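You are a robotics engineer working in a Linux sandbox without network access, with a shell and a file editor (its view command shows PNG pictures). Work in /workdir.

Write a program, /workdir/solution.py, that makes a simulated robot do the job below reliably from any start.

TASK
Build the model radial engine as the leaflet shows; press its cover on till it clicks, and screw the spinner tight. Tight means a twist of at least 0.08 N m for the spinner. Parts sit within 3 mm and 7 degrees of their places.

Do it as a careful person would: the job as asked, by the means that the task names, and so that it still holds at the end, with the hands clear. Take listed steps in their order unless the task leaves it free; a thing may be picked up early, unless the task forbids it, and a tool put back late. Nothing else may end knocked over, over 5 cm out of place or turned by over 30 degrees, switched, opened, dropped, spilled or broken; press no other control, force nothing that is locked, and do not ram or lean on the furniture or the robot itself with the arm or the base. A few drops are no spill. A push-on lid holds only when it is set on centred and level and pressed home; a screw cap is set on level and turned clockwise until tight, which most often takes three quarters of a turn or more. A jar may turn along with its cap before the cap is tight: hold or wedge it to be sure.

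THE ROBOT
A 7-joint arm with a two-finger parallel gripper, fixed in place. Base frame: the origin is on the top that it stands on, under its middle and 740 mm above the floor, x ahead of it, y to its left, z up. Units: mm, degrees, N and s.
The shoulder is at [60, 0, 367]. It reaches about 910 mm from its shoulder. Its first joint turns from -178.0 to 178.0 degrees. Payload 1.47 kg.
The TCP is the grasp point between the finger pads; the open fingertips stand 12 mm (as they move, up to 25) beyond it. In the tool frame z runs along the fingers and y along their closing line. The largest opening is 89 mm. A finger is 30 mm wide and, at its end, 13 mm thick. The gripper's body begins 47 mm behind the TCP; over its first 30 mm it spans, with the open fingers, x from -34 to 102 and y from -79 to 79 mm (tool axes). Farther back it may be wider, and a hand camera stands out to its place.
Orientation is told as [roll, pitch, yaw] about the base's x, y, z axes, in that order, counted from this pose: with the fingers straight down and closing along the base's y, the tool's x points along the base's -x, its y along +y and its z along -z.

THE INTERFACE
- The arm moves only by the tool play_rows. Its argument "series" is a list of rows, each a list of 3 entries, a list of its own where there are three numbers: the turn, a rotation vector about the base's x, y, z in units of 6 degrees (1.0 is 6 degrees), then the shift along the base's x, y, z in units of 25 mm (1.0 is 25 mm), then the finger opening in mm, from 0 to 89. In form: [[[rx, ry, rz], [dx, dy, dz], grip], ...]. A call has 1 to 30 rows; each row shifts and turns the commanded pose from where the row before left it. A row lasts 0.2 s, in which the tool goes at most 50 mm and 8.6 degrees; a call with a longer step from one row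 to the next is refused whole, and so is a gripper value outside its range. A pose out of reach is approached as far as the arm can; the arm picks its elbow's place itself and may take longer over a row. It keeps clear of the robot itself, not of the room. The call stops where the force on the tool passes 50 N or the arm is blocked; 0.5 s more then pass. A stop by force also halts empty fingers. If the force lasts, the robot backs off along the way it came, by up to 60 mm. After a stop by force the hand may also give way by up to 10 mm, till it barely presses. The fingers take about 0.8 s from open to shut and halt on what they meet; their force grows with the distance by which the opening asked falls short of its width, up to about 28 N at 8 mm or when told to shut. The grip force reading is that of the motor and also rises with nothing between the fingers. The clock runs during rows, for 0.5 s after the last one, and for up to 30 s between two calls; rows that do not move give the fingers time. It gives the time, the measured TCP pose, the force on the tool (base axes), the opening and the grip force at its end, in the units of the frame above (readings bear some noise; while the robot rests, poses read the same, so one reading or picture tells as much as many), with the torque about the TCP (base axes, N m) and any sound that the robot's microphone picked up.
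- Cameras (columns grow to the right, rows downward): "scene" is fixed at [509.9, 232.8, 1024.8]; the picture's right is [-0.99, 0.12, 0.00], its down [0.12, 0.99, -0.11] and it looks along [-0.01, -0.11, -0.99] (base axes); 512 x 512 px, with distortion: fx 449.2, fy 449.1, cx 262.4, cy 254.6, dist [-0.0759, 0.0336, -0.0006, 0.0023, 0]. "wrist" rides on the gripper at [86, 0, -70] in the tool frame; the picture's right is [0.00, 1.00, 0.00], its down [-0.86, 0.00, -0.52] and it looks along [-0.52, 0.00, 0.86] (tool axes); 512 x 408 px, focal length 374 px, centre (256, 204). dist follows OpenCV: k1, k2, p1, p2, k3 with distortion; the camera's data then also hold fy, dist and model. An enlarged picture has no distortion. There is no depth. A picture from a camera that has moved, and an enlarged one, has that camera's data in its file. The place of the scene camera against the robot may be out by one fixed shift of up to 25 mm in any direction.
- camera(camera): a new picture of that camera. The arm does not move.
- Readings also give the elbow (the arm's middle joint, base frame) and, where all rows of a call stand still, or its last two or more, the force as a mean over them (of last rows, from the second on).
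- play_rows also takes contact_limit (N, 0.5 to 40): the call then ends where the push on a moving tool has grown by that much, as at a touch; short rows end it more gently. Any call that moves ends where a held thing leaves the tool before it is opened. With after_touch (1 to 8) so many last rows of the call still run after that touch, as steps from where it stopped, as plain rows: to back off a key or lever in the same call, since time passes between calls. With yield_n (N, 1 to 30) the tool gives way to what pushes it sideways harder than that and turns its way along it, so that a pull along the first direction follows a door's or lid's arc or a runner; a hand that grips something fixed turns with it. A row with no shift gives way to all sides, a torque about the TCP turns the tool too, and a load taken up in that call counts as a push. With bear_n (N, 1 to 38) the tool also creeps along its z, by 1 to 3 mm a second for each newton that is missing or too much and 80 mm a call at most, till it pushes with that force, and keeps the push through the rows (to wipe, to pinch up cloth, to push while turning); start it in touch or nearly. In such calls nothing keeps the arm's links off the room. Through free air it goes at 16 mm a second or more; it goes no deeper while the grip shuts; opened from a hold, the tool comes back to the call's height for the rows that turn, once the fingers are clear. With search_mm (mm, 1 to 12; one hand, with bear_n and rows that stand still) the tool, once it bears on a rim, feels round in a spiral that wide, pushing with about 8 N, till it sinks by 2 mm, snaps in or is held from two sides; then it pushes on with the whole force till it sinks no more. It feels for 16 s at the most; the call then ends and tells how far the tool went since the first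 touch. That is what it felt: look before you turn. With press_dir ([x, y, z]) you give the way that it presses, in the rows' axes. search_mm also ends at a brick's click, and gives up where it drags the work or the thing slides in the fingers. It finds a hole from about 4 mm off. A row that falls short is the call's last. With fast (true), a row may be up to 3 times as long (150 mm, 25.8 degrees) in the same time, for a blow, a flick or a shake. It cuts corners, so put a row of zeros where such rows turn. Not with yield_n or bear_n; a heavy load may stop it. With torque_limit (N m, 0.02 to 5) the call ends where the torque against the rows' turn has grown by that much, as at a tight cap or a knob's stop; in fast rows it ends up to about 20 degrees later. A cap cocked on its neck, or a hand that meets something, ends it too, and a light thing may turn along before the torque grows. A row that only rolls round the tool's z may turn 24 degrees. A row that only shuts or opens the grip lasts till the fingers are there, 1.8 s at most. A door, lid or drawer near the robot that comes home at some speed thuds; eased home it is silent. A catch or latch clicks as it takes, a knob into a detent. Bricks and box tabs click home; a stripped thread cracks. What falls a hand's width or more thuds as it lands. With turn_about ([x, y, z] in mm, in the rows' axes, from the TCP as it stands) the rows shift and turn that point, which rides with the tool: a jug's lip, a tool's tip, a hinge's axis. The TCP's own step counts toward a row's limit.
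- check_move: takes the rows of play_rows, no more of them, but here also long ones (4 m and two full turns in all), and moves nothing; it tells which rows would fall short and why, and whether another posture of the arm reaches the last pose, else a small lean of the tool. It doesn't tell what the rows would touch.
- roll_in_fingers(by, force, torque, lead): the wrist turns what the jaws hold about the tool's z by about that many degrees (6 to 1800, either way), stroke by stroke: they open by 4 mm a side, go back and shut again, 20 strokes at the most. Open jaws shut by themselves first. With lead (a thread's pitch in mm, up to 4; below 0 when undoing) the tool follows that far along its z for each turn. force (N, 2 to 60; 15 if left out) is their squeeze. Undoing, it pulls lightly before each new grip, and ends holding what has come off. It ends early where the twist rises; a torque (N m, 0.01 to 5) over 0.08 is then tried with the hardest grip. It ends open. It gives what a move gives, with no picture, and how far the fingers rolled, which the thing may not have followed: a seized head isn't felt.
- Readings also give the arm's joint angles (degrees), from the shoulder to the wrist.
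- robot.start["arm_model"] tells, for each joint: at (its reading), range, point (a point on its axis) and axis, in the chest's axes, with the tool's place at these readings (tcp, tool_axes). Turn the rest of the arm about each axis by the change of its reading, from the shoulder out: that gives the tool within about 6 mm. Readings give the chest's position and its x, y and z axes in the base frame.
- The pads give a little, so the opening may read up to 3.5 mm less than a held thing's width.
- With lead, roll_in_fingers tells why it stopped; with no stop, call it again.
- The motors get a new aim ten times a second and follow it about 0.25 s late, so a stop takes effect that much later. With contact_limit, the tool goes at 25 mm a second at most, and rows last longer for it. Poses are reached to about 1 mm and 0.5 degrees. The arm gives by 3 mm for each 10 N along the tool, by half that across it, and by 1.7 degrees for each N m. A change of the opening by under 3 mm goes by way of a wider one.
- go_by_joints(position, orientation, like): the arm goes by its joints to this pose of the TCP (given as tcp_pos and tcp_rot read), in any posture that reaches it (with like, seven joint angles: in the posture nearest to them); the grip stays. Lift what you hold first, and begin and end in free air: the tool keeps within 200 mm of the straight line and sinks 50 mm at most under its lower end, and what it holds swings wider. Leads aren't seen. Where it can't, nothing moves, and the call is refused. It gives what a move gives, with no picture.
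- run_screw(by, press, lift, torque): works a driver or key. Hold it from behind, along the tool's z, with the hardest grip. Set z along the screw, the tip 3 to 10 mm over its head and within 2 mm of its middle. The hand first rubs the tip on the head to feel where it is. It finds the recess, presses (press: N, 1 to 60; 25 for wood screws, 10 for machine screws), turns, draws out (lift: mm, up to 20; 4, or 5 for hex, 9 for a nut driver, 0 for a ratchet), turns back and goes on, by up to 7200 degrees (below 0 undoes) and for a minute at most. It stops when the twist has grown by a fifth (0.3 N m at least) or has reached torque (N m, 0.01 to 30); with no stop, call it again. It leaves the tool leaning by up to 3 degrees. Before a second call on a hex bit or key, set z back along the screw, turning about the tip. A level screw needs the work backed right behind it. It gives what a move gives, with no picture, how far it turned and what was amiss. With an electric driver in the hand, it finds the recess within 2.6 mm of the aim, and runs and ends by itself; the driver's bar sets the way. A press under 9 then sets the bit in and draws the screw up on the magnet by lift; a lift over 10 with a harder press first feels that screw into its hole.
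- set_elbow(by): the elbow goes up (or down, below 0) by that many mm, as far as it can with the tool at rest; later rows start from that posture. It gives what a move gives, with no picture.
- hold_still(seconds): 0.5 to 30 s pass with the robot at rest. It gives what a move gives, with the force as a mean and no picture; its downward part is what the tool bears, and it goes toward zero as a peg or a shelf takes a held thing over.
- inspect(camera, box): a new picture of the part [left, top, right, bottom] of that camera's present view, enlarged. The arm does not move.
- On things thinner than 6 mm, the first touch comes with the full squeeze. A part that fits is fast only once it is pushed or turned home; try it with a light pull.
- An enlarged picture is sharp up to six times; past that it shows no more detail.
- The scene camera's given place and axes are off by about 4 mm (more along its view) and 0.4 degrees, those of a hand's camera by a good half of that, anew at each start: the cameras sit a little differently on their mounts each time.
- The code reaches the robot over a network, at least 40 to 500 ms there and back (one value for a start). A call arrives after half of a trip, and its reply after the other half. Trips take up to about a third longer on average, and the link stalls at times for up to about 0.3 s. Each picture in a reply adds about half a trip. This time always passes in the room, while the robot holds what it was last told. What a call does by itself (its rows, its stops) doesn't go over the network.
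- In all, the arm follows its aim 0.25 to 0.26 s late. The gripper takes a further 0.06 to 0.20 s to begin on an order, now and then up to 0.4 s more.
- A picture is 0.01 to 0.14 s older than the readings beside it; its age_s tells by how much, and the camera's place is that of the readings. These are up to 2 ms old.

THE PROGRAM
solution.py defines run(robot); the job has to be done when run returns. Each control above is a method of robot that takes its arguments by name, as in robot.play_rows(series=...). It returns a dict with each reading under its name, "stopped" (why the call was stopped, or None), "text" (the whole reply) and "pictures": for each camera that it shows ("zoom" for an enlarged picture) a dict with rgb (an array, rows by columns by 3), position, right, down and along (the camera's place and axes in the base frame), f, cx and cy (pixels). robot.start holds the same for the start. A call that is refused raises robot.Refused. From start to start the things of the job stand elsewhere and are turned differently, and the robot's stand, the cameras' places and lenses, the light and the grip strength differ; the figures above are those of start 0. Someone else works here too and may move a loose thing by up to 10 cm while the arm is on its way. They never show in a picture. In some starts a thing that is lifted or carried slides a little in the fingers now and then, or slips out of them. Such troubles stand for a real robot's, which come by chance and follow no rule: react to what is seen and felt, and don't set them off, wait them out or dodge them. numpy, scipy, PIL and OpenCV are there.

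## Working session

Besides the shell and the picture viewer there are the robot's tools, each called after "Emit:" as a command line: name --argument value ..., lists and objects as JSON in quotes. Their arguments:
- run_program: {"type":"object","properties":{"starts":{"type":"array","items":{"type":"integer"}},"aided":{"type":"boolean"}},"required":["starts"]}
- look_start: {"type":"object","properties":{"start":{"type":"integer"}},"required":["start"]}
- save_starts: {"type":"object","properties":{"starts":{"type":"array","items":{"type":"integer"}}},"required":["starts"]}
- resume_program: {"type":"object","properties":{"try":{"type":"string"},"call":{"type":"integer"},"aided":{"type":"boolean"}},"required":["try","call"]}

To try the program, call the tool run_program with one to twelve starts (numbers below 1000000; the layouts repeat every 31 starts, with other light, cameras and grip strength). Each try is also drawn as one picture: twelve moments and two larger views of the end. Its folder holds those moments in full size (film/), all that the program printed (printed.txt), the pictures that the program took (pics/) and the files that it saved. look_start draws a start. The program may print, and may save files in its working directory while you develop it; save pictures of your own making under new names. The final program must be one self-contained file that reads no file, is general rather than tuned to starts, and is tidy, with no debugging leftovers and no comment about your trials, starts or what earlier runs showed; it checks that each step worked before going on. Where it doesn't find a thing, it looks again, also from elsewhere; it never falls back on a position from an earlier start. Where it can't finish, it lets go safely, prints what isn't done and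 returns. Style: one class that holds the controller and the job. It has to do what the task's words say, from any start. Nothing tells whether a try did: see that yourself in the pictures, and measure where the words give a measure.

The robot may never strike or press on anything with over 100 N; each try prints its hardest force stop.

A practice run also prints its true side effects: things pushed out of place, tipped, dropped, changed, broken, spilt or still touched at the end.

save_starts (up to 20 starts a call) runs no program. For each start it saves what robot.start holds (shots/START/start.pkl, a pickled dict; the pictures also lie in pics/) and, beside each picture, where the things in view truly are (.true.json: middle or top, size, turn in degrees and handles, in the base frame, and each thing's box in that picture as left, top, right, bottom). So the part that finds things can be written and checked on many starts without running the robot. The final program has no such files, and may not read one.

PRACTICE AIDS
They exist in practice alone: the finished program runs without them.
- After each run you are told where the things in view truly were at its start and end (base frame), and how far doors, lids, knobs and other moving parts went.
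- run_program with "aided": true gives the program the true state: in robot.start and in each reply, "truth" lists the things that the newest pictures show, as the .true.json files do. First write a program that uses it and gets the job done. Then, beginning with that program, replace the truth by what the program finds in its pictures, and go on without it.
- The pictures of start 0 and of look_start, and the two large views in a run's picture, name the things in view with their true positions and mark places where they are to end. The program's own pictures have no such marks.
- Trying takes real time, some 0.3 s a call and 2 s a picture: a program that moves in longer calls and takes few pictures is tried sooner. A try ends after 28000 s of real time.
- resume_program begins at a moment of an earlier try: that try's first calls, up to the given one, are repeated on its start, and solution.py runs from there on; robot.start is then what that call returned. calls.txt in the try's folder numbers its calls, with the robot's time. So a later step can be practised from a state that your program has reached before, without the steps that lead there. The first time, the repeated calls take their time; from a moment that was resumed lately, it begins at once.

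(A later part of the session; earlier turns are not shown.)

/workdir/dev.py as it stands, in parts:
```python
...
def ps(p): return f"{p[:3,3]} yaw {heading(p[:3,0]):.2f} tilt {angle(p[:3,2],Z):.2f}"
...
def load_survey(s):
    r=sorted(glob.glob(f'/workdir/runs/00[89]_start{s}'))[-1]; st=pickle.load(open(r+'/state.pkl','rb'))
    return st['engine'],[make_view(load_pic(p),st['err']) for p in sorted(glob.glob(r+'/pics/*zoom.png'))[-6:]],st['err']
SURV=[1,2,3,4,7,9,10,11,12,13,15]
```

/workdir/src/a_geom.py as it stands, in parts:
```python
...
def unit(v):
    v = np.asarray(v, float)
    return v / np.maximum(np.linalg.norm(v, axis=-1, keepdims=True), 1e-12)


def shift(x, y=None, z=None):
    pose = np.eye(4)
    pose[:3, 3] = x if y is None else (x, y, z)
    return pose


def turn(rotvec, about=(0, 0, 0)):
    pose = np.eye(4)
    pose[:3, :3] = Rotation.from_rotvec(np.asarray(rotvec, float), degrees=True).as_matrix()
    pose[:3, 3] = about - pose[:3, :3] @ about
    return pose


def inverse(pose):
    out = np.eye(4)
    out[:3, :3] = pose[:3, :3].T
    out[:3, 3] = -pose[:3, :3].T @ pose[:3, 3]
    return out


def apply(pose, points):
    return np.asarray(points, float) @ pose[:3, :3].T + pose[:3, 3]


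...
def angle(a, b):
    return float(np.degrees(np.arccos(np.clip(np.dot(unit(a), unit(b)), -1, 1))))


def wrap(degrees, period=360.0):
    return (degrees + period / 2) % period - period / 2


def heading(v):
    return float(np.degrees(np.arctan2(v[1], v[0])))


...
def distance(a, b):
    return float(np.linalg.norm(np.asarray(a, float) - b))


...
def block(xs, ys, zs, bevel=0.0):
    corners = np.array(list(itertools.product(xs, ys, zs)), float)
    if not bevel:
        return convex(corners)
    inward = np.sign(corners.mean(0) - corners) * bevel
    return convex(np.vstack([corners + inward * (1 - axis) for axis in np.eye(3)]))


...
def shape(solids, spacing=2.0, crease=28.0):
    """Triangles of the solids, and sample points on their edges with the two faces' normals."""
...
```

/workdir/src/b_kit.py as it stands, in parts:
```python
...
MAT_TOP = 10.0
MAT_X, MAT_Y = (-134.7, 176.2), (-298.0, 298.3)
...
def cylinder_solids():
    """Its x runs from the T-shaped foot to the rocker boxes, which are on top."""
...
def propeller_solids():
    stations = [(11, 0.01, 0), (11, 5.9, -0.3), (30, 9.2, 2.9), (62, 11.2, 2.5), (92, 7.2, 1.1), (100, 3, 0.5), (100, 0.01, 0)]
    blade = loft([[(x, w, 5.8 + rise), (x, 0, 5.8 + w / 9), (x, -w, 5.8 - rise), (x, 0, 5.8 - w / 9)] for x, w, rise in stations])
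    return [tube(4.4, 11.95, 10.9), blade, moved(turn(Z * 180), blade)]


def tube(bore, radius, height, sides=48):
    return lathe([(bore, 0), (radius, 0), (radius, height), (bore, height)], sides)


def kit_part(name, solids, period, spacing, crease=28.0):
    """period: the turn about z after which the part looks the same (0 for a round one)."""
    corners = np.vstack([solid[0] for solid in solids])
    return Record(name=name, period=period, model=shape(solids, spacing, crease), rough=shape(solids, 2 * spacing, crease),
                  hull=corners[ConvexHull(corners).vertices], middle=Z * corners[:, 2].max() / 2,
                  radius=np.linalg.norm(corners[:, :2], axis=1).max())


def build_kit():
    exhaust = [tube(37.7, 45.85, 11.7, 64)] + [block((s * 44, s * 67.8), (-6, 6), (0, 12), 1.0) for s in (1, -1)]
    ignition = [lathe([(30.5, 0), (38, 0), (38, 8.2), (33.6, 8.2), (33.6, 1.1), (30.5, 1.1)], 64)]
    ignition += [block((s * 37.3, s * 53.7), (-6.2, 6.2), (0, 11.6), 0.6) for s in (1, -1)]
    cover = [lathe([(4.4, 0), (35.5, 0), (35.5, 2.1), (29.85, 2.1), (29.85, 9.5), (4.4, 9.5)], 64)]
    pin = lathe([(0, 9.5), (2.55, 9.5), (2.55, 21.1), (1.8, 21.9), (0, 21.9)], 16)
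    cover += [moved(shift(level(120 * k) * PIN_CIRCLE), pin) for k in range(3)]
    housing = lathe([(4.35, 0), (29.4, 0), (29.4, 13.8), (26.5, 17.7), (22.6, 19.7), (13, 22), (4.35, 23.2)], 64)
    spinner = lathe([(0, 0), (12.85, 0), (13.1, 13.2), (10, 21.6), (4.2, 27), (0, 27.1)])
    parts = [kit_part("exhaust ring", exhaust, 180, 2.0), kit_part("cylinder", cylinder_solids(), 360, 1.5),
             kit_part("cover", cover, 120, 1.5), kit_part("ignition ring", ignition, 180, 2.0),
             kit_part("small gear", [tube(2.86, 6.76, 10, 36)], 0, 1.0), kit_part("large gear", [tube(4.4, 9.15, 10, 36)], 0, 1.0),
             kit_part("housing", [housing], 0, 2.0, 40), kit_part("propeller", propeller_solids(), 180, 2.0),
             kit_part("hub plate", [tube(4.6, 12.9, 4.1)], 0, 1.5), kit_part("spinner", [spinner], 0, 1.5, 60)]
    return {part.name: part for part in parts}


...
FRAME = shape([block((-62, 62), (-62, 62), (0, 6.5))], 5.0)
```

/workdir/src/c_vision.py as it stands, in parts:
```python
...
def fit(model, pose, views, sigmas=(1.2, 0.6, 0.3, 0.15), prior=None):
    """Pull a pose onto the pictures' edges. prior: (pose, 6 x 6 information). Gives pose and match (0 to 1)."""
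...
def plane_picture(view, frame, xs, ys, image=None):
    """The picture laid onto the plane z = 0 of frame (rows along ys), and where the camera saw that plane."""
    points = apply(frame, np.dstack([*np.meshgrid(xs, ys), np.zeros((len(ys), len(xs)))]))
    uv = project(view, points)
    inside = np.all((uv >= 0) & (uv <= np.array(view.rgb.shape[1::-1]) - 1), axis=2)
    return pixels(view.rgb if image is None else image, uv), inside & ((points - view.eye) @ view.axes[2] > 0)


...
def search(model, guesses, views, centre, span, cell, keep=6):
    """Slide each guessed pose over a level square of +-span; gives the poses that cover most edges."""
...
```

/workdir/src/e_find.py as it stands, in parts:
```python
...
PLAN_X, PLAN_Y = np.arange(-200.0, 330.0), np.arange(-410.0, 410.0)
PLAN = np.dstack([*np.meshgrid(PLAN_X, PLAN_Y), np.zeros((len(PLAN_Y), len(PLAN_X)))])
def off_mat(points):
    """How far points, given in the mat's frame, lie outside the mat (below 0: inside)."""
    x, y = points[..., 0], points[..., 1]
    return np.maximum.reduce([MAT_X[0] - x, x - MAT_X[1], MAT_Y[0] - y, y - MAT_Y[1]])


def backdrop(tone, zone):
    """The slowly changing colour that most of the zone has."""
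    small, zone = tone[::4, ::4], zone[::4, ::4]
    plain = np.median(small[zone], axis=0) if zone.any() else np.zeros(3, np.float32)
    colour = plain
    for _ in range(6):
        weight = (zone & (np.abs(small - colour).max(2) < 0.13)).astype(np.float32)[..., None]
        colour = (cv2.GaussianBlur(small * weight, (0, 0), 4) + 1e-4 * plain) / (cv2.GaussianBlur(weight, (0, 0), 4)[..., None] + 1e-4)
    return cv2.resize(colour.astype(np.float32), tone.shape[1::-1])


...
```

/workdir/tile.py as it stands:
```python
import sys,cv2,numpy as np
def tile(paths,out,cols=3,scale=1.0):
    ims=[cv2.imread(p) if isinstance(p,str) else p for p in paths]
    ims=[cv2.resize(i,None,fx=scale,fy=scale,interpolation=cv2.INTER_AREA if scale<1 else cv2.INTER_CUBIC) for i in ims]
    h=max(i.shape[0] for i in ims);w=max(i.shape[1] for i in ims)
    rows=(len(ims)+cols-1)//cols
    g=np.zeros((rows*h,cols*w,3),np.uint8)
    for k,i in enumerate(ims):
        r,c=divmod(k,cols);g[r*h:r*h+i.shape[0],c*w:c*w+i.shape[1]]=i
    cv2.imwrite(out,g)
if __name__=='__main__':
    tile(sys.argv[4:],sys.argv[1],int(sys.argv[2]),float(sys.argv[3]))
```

View /tmp/a.png

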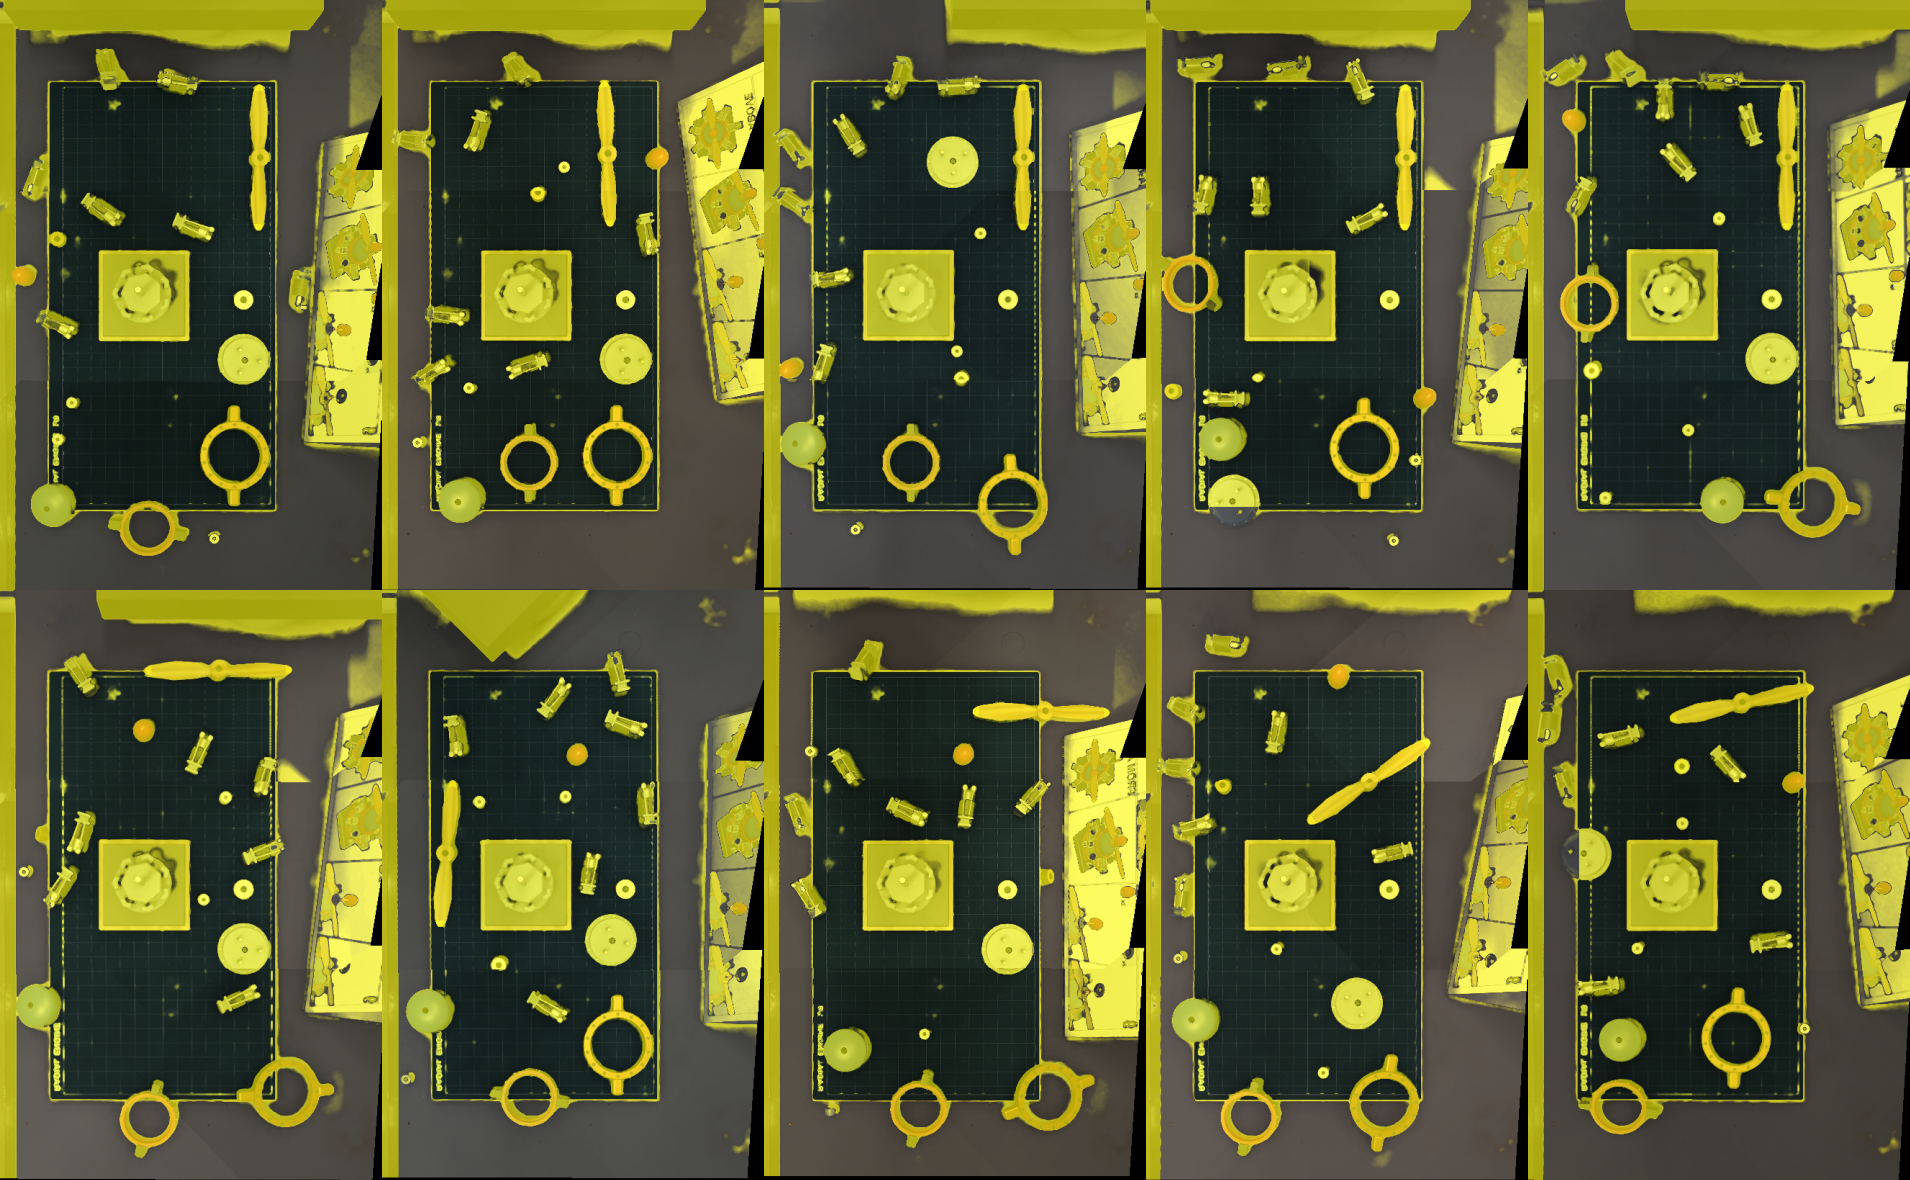

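```bash
cd /workdir && python3 - <<'E'
s=open('src/e_find.py').read()
s=s[:s.index('def backdrop')]+'''def ramp(value, low, high):
    return np.clip((value - low) / (high - low), 0, 1).astype(np.float32)


def backdrop(tone, zone):
    """The slowly changing colour that most of the zone has."""
    small, zone = tone[::4, ::4], zone[::4, ::4]
    colour = plain = np.median(small[zone], axis=0) if zone.any() else np.zeros(3, np.float32)
    for _ in range(6):
        change = small - colour
        weight = (zone & (np.abs(change.mean(2)) < 0.13) & (change.std(2) < 0.035)).astype(np.float32)
        colour = ((cv2.GaussianBlur(small * weight[..., None], (0, 0), 4) + 1e-4 * plain)
                  / (cv2.GaussianBlur(weight, (0, 0), 4)[..., None] + 1e-4))
    return cv2.resize(colour.astype(np.float32), tone.shape[1::-1])


def make_plan(views, mat):
    """Maps of the plan: which view shows a cell best, and how much the cell stands out from mat and table."""
    rgb, odd = np.zeros(PLAN.shape, np.float32), np.zeros(PLAN.shape[:2], np.float32)
    source, margin, outside = np.zeros(odd.shape, int), np.zeros(odd.shape), off_mat(PLAN)
    for number, view in enumerate(views):
        flat, inside = plane_picture(view, mat, PLAN_X, PLAN_Y)
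        tone = np.log(cv2.medianBlur(flat, 5).astype(np.float32) + 20)
        strange = np.ones(odd.shape, np.float32)
        for zone, near, limit in ((outside < -3, outside < 5, 0.5), ((outside > 3) & (outside < 45), outside > -5, 0.3)):
            change = tone - backdrop(tone, zone & inside)
            strange[near] = np.minimum(strange, ramp(np.abs(change.mean(2)) + 2.5 * change.std(2), limit / 2, limit))[near]
        depth = ndimage.distance_transform_edt(np.pad(inside, 1))[1:-1, 1:-1]
        better = depth > margin
        rgb[better], odd[better], source[better], margin[better] = flat[better], strange[better], number, depth[better]
    light, window = np.log(rgb.mean(2) + 20), np.ones((7, 7))
    busy = ramp(cv2.dilate(light, window) - cv2.erode(light, window), 0.2, 0.5)
    red, green, blue = np.moveaxis(cv2.blur(rgb, (3, 3)) + 5, -1, 0)
    solid = np.where(abs(outside) < 4, cv2.morphologyEx(odd, cv2.MORPH_OPEN, np.ones((5, 5))), odd)
    solid[:, odd.mean(0) > 0.85] = 0
    return Record(source=source, odd=odd, cues={
        "solid": solid, "busy": cv2.morphologyEx(solid * busy, cv2.MORPH_CLOSE, np.ones((3, 3))),
        "warm": solid * ramp(red / blue, 1.35, 1.7), "red": solid * ramp(red / green, 1.5, 2.0),
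        "blue": solid * ramp(blue / green, 1.15, 1.35), "pale": solid * ramp(np.minimum(red, blue), 60, 100)})


def find_leaflet(plan, mat):
    """The leaflet's frame: under the middle of its lower edge, with x pointing the way it leans."""
    grid = np.dstack([*np.meshgrid(np.arange(-100, 101.0), np.arange(-250, 251.0)), np.zeros((501, 201))])
    marks = cv2.morphologyEx(plan.odd, cv2.MORPH_CLOSE, np.ones((9, 9))) * (PLAN_X > MAT_X[1] + 5)
    best = (-1.0, None)
    for yaw in range(-16, 17):
        x, y, _ = np.moveaxis(apply(turn(-Z * yaw), grid), -1, 0)
        stencil = np.where((x > 0) & (abs(y) < LEAFLET_HALF), 1.0, -1.0) * ((abs(x) < 20) & (abs(y) < LEAFLET_HALF + 25))
        score = cv2.filter2D(marks, -1, stencil.astype(np.float32), borderType=cv2.BORDER_CONSTANT) / (40 * LEAFLET_HALF)
        cell = np.unravel_index(score.argmax(), score.shape)
        if score.max() > best[0]:
            best = (score.max(), mat @ shift(PLAN[cell] - Z * MAT_TOP) @ turn(Z * yaw))
    return best[1] if best[0] > 0.4 else None


def shadow_on_plan(points, view, mat):
    """The plan's cells (column, row) at which a view shows these points."""
    eye, points = apply(inverse(mat), view.eye), apply(inverse(mat), points)
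    return (eye + (points - eye) * eye[2] / (eye[2] - points[..., 2:]))[..., :2] - PLAN[0, 0, :2]


def painted(size, triangles):
    mask = np.zeros(size, np.uint8)
    for corners in np.rint(triangles * 8).astype(np.int32):
        cv2.fillConvexPoly(mask, corners, 1, shift=3)
    return mask


def spots(cue, part, count):
    """The places (cell, turn in degrees) where the part's top view covers most of the cue and little lies round it."""
    half = int(part.radius) + 8
    yaws = np.arange(0, 180, 300 / part.radius) if part.period in (180, 360) else [0]
    scores = []
    for yaw in yaws:
        inner = painted((2 * half + 1,) * 2, apply(turn(Z * yaw), part.rough.triangles)[..., :2] + half)
        outer = cv2.dilate(inner, np.ones((15, 15))) - cv2.dilate(inner, np.ones((7, 7)))
        scores.append(cv2.filter2D(cue, -1, inner / inner.sum() - 0.7 * outer / outer.sum(), borderType=cv2.BORDER_CONSTANT))
    score = np.max(scores, axis=0) * (off_mat(PLAN) < 90)
    found = []
    while len(found) < count and score.max() > 0.2:
        cell = np.unravel_index(score.argmax(), score.shape)
        found.append((cell, yaws[np.argmax([s[cell] for s in scores])]))
        cv2.circle(score, (int(cell[1]), int(cell[0])), int(np.clip(part.radius, 14, 24)), 0, -1)
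    return found


def sunk(part, pose, mat):
    """How far the part reaches below the mat or the table (below 0: it is above them)."""
    points = apply(inverse(mat) @ pose, part.model.points)
    return float(np.max(np.minimum(-off_mat(points) * 3, 0).clip(-MAT_TOP) - points[:, 2]))


def resting_poses(part, place, eye, mat, yaw=None):
    """Ways for a part that is seen at place from eye to lie on the mat, on the table or across the mat's edge."""
    local = apply(inverse(mat), place)
    outward = unit([off_mat(local + d) - off_mat(local - d) for d in (8 * X, 8 * Y)] + [0]) @ mat[:3, :3].T
    tilts = np.arange(0, part.tilt + 1, part.tilt / 4) if -3 < off_mat(local) < part.radius + 6 else [0]
    poses = []
    for rest in part.rests:
        period = part.period if part.period or abs(rest[2, 2]) > 0.99 else 360
        step = np.clip(200 / part.radius, 2, 15)
        yaws = np.arange(0, period or 1, step)
        if yaw is not None and period >= 180 and part.period:
            yaws = yaws[abs(wrap(yaws - yaw, 180)) < 2.6 * step]
        for spin, tilt in itertools.product(yaws, tilts if part.period or not period else [0]):
            pose = shift(place) @ turn(np.cross(Z, outward) * tilt) @ turn(Z * spin) @ rest @ shift(-part.middle)
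            for _ in range(2):
                pose = shift((eye - place) / (eye - place)[2] * sunk(part, pose, mat)) @ pose
            poses.append(shift(Z * part.raised) @ pose)
    return poses


def locate(part, place, views, mat, yaw=None, span=9, keep=4):
    """The best pose of a lying part near place in these views, and its match."""
    guesses = resting_poses(part, place, views[0].eye, mat, yaw)
    centre = apply(guesses[0], part.middle)
    cell = np.clip(part.radius / 25, 0.7, 1.2)
    belief = np.diag([0, 0, 1, 0.1, 0.1, 0]) if len(views) == 1 else np.diag([0, 0, 0.1, 0.01, 0.01, 0])
    fits = [fit(part.model, pose, views, prior=(pose, belief)) for pose in search(part.rough, guesses, views, centre, span, cell, keep)]
    return max(fits, key=lambda entry: entry[1])


def find_parts(views, plan, mat, known, wanted):
    """Loose parts in the survey's views. known: (pose, shape) of other things; wanted: (part, count) pairs."""
    free = np.ones(plan.odd.shape, np.float32)

    def explain(pose, model):
        cell = np.clip(np.rint(apply(inverse(mat), pose[:3, 3]) - PLAN[0, 0]).astype(int)[1::-1], 0, np.array(free.shape) - 1)
        triangles = shadow_on_plan(apply(pose, model.triangles), views[plan.source[tuple(cell)]], mat)
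        free[cv2.dilate(painted(free.shape, triangles), np.ones((7, 7))) > 0] = 0

    for pose, model in known:
        explain(pose, model)
    items = []
    for part, count in wanted:
        found = []
        for cell, yaw in spots(plan.cues[part.cue] * free, part, count + (6 if part.radius < 15 else 3)):
            pose, match = locate(part, apply(mat, PLAN[cell]), [views[plan.source[cell]]], mat, yaw + heading(mat[:3, 0]))
            found.append(Record(part=part, pose=pose, match=match))
        found.sort(key=lambda item: -item.match)
        print(part.name, [(apply(i.pose, part.middle).round().tolist(), round(i.match, 2)) for i in found]) if VERB else 0
        for item in found[:count]:
            explain(item.pose, part.model)
            items.append(item)
    return items
VERB=0
'''
open('src/e_find.py','w').write(s)
s=open('src/b_kit.py').read()
a=s.index('def kit_part'); b=s.index('def build_kit')
s=s[:a]+'''def kit_part(name, solids, period, cue, tilt, rests=(), crease=28.0, raised=0.0):
    """period: the turn about z after which the part looks the same (0 for a round one); cue: how it shows;
    tilt: how far it may lean on the mat's edge; rests: turns to its other ways of lying; raised: it lies on rails."""
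    corners = np.vstack([solid[0] for solid in solids])
    radius = np.linalg.norm(corners[:, :2], axis=1).max()
    spacing = np.clip(radius / 18, 1.0, 2.0)
    return Record(name=name, period=period, cue=cue, tilt=tilt, raised=raised, radius=radius, middle=Z * corners[:, 2].max() / 2,
                  rests=[np.eye(4)] + [turn(rest) for rest in rests],
                  model=shape(solids, spacing, crease), rough=shape(solids, 2 * spacing, crease))


'''+s[b:]
a=s.index('    parts = [kit_part'); b=s.index('    return {part.name')
s=s[:a]+'''    parts = [kit_part("exhaust ring", exhaust, 180, "warm", 12), kit_part("ignition ring", ignition, 180, "warm", 16),
             kit_part("propeller", propeller_solids(), 180, "warm", 8), kit_part("housing", [housing], 0, "blue", 20, crease=40),
             kit_part("spinner", [spinner], 0, "red", 40, [Y * 90], crease=60), kit_part("cover", cover, 120, "pale", 16),
             kit_part("cylinder", cylinder_solids(), 360, "busy", 36, [X * 90, X * -90]),
             kit_part("hub plate", [tube(4.6, 12.9, 4.1)], 0, "solid", 24, raised=7.0),
             kit_part("large gear", [tube(4.4, 9.15, 10, 36)], 0, "solid", 60, [Y * 90]),
             kit_part("small gear", [tube(2.86, 6.76, 10, 36)], 0, "busy", 60, [Y * 90])]
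'''+s[b:]
s+='''LEAFLET_HALF, LEAFLET_TOP = 214.0, 240.0
LEAFLET = shape([block((x, x + 6), (-LEAFLET_HALF, LEAFLET_HALF), (0, x + 8)) for x in np.arange(0, LEAFLET_TOP, 6)], 50.0)
'''
open('src/b_kit.py','w').write(s)
E
cat > t2.py <<'E'
from dev import *
import dev,sys
K=build_kit(); ims=[]
NM={'finned cylinder':'cylinder','gear housing':'housing','crankcase cover':'cover'}
for s in [int(a) for a in sys.argv[1:]] or SURV:
    E,V,_=load_survey(s); t=time.time(); dev.VERB=len(sys.argv)==2
    p=make_plan(V,E); lf=find_leaflet(p,E); t1=time.time()-t
    items=find_parts(V,p,E,[(E,FRAME),(lf,LEAFLET)],[(k,{'cylinder':7,'small gear':3}.get(k.name,1)) for k in K.values()])
    T=json.load(open(f'shots/{s}/pics/000_scene.true.json'))['things']
    print(s,'leaflet',ps(inverse(E)@lf),round(t1,1),round(time.time()-t,1),len(items))
    for th in T:
        n=NM.get(th['name'],th['name']); c=[i for i in items if i.part.name==n]
        if not c: print('   none',n); continue
        i=min(c,key=lambda i:distance(apply(i.pose,i.part.middle),th['centre'])); d=apply(i.pose,i.part.middle)-th['centre']
        dy=wrap(heading(i.pose[:3,0])-th['yaw'],min(i.part.period,180)) if i.part.period in(180,360) else 0
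        if np.linalg.norm(d)>3 or abs(dy)>5 or abs(th['tilt']-angle(i.pose[:3,2],Z))>8: print('  ',n,th['centre'],d,round(dy),'tilt',th['tilt'],round(angle(i.pose[:3,2],Z)),round(i.match,2))
    print('   ',' '.join(f"{i.part.name[:2]}{i.match:.2f}" for i in items))
E
python3 t2.py
```

```text
1 leaflet [245. -27. -10.] yaw 5.00 tilt 0.00 4.7 27.8 18
   cylinder [221.0, 63.0, 21.0] [ 0.66 -0.26 -1.41] 1 tilt 0 10 0.36
   large gear [617.0, 273.0, 5.0] [ 0.39 -1.28  2.86] 0 tilt 0 2 0.65
   hub plate [526.0, -15.0, 19.0] [ 0.55 -0.25 -0.28] 0 tilt 0 9 0.89
    ex0.63 ig0.66 pr0.76 ho0.55 sp0.81 co0.67 cy0.42 cy0.42 cy0.41 cy0.40 cy0.39 cy0.39 cy0.36 hu0.89 la0.65 sm0.61 sm0.57 sm0.57
2 leaflet [233.  -2. -10.] yaw 3.00 tilt 0.00 5.7 32.3 18
   cylinder [307.0, 223.0, 11.0] [ 2.07 -6.16  7.37] 1 tilt 0 10 0.34
   ignition ring [794.0, 65.0, 12.0] [-0.15 -0.74 -0.23] 29 tilt 10 10 0.54
   small gear [670.0, 187.0, 15.0] [ 130.79 -164.72   -7.94] 0 tilt 0 86 0.46
   small gear [620.0, 168.0, 15.0] [ 180.79 -145.72   -7.94] 0 tilt 0 86 0.46
    ex0.67 ig0.54 pr0.75 ho0.35 sp0.78 co0.65 cy0.39 cy0.37 cy0.36 cy0.34 cy0.34 cy0.34 cy0.30 hu0.82 la0.59 sm0.58 sm0.58 sm0.46
3 leaflet [235. -59. -10.] yaw -7.00 tilt 0.00 4.6 25.4 18
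   cylinder [256.0, 223.0, 17.0] [ 0.9  -2.75  1.7 ] 0 tilt 13 19 0.4
   ignition ring [702.0, 67.0, 16.0] [-0.44 -0.95  1.35] 42 tilt 0 2 0.56
   small gear [600.0, 148.0, 15.0] [ 59.58 -82.68   1.58] 0 tilt 0 92 0.61
   hub plate [476.0, -65.0, 19.0] [-0.22 -1.02 -0.18] 0 tilt 0 9 0.88
    ex0.68 ig0.56 pr0.75 ho0.63 sp0.72 co0.67 cy0.43 cy0.41 cy0.40 cy0.40 cy0.37 cy0.36 cy0.32 hu0.88 la0.59 sm0.65 sm0.65 sm0.61
4 leaflet [229. -17. -10.] yaw -1.00 tilt 0.00 4.0 28.1 18
   cylinder [342.0, 428.0, 11.0] [ 2.19 -2.87  6.2 ] 0 tilt 0 5 0.36
   ignition ring [702.0, 267.0, 16.0] [-0.24 -0.27  1.22] 42 tilt 0 1 0.56
   small gear [795.0, 344.0, 5.0] [-49.1  -77.44  12.24] 0 tilt 0 89 0.6
   small gear [386.0, 172.0, 15.0] [269.56  94.53   2.41] 0 tilt 0 90 0.67
   small gear [546.0, 204.0, 15.0] [109.56  62.53   2.41] 0 tilt 0 90 0.67
    ex0.66 ig0.56 pr0.75 ho0.74 sp0.78 co0.62 cy0.40 cy0.38 cy0.36 cy0.36 cy0.36 cy0.32 cy0.26 hu0.84 la0.54 sm0.67 sm0.60 sm0.57
7 leaflet [241.  -2. -10.] yaw 4.00 tilt 0.00 4.0 26.5 18
   cylinder [154.0, 76.0, 11.0] [ 7.52 -2.3   6.81] 1 tilt 0 17 0.3
   small gear [698.0, -101.0, 15.0] [112.64  26.83  -9.41] 0 tilt 0 0 0.59
   small gear [584.0, 114.0, 15.0] [ 1.82 -0.08  0.5 ] 0 tilt 0 10 0.51
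    ex0.67 ig0.53 pr0.76 ho0.50 sp0.76 co0.55 cy0.37 cy0.37 cy0.37 cy0.36 cy0.35 cy0.31 cy0.30 hu0.85 la0.58 sm0.59 sm0.51 sm0.43
9 leaflet [224. -28. -10.] yaw -1.00 tilt 0.00 3.8 25.9 18
   cylinder [158.0, 322.0, 11.0] [ 2.68 -2.87  2.11] -1 tilt 90 24 0.3
   cylinder [288.0, 161.0, 21.0] [-0.69  0.39 -0.79] -1 tilt 0 9 0.38
   ignition ring [482.0, 284.0, 16.0] [-0.88 -0.21 -1.72] 79 tilt 0 1 0.46
   large gear [573.0, 279.0, 15.0] [-489.23  -53.01   -5.83] 0 tilt 0 90 0.49
   small gear [658.0, 148.0, 15.0] [ 91.54 113.17   0.26] 0 tilt 0 9 0.48
   small gear [366.0, 106.0, 15.0] [-2.02 -0.87  0.36] 0 tilt 0 8 0.42
   small gear [750.0, 261.0, 15.0] [-0.46  0.17  0.26] 0 tilt 0 9 0.48
    ex0.51 ig0.46 pr0.69 ho0.43 sp0.75 co0.56 cy0.38 cy0.31 cy0.30 cy0.30 cy0.29 cy0.28 cy0.28 hu0.77 la0.49 sm0.54 sm0.48 sm0.42
10 leaflet [242. -31. -10.] yaw 6.00 tilt 0.00 4.2 25.9 18
   cylinder [402.0, 256.0, 21.0] [-2.46 -1.09 -1.59] 2 tilt 0 3 0.3
   ignition ring [795.0, 166.0, 13.0] [-1.35 -0.44  0.58] 38 tilt 7 9 0.42
   large gear [399.0, 313.0, 10.0] [-310.91  -89.05   -0.86] 0 tilt 48 90 0.44
   small gear [351.0, 59.0, 15.0] [138.06  29.15   0.26] 0 tilt 0 4 0.47
    ex0.54 ig0.42 pr0.62 ho0.56 sp0.80 co0.59 cy0.35 cy0.34 cy0.34 cy0.34 cy0.33 cy0.30 cy0.30 hu0.80 la0.44 sm0.47 sm0.45 sm0.43
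11 leaflet [241. -12. -10.] yaw -1.00 tilt 0.00 5.6 25.8 18
   cylinder [413.0, -494.0, 21.0] [-0.27  1.19 -0.64] 0 tilt 0 10 0.41
   ignition ring [517.0, -563.0, 16.0] [0.51 0.14 0.09] -70 tilt 0 1 0.49
   large gear [415.0, -404.0, 15.0] [ 127.93 -124.2     5.53] 0 tilt 0 82 0.56
   small gear [621.0, -424.0, 5.0] [-0.29  0.05  0.16] 0 tilt 180 2 0.51
   small gear [276.0, -229.0, 15.0] [-88.38 -77.42   0.04] 0 tilt 0 8 0.45
   small gear [188.0, -307.0, 15.0] [-0.38  0.58  0.04] 0 tilt 0 8 0.45
    ex0.67 ig0.49 pr0.72 ho0.67 sp0.80 co0.65 cy0.41 cy0.40 cy0.39 cy0.37 cy0.36 cy0.36 cy0.35 hu0.85 la0.56 sm0.51 sm0.48 sm0.45
12 leaflet [217.   8. -10.] yaw -1.00 tilt 0.00 3.5 24.1 18
   cylinder [210.0, 128.0, 18.0] [3.54 0.93 1.31] -5 tilt 28 107 0.36
   ignition ring [830.0, 56.0, 15.0] [-0.05  0.38 -0.03] 64 tilt 9 11 0.51
   small gear [834.0, 179.0, 7.0] [-107.77 -130.88    8.06] 0 tilt 90 0 0.69
   hub plate [526.0, -65.0, 19.0] [ 0.32 -0.12 -0.18] 0 tilt 0 9 0.86
    ex0.64 ig0.51 pr0.72 ho0.57 sp0.78 co0.68 cy0.44 cy0.44 cy0.41 cy0.40 cy0.38 cy0.37 cy0.36 hu0.86 la0.62 sm0.69 sm0.68 sm0.56
13 leaflet [255. -56. -10.] yaw 11.00 tilt 0.00 3.6 24.0 18
   cylinder [535.0, 321.0, 11.0] [ 1.55 -1.63  6.67] -2 tilt 0 6 0.33
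   ignition ring [841.0, 226.0, 13.0] [1.55 0.92 0.68] 55 tilt 8 9 0.46
   small gear [622.0, 325.0, 5.0] [ -13.69 -136.03   10.02] 0 tilt 0 4 0.56
    ex0.64 ig0.46 pr0.70 ho0.70 sp0.76 co0.63 cy0.41 cy0.38 cy0.37 cy0.36 cy0.34 cy0.33 cy0.29 hu0.86 la0.58 sm0.59 sm0.59 sm0.56
15 leaflet [238. -39. -10.] yaw -5.00 tilt 0.00 3.6 22.9 18
   cylinder [379.0, 321.0, 11.0] [ 3.55 -3.06  5.95] 0 tilt 0 5 0.33
   ignition ring [828.0, 243.0, 14.0] [ 0.74 -0.41  0.2 ] -13 tilt 13 14 0.49
   small gear [719.0, -10.0, 15.0] [-111.82  227.59    0.12] 0 tilt 0 3 0.44
    ex0.61 ig0.49 pr0.67 ho0.44 sp0.66 co0.50 cy0.38 cy0.33 cy0.33 cy0.33 cy0.32 cy0.30 cy0.29 hu0.79 la0.49 sm0.45 sm0.44 sm0.40
```

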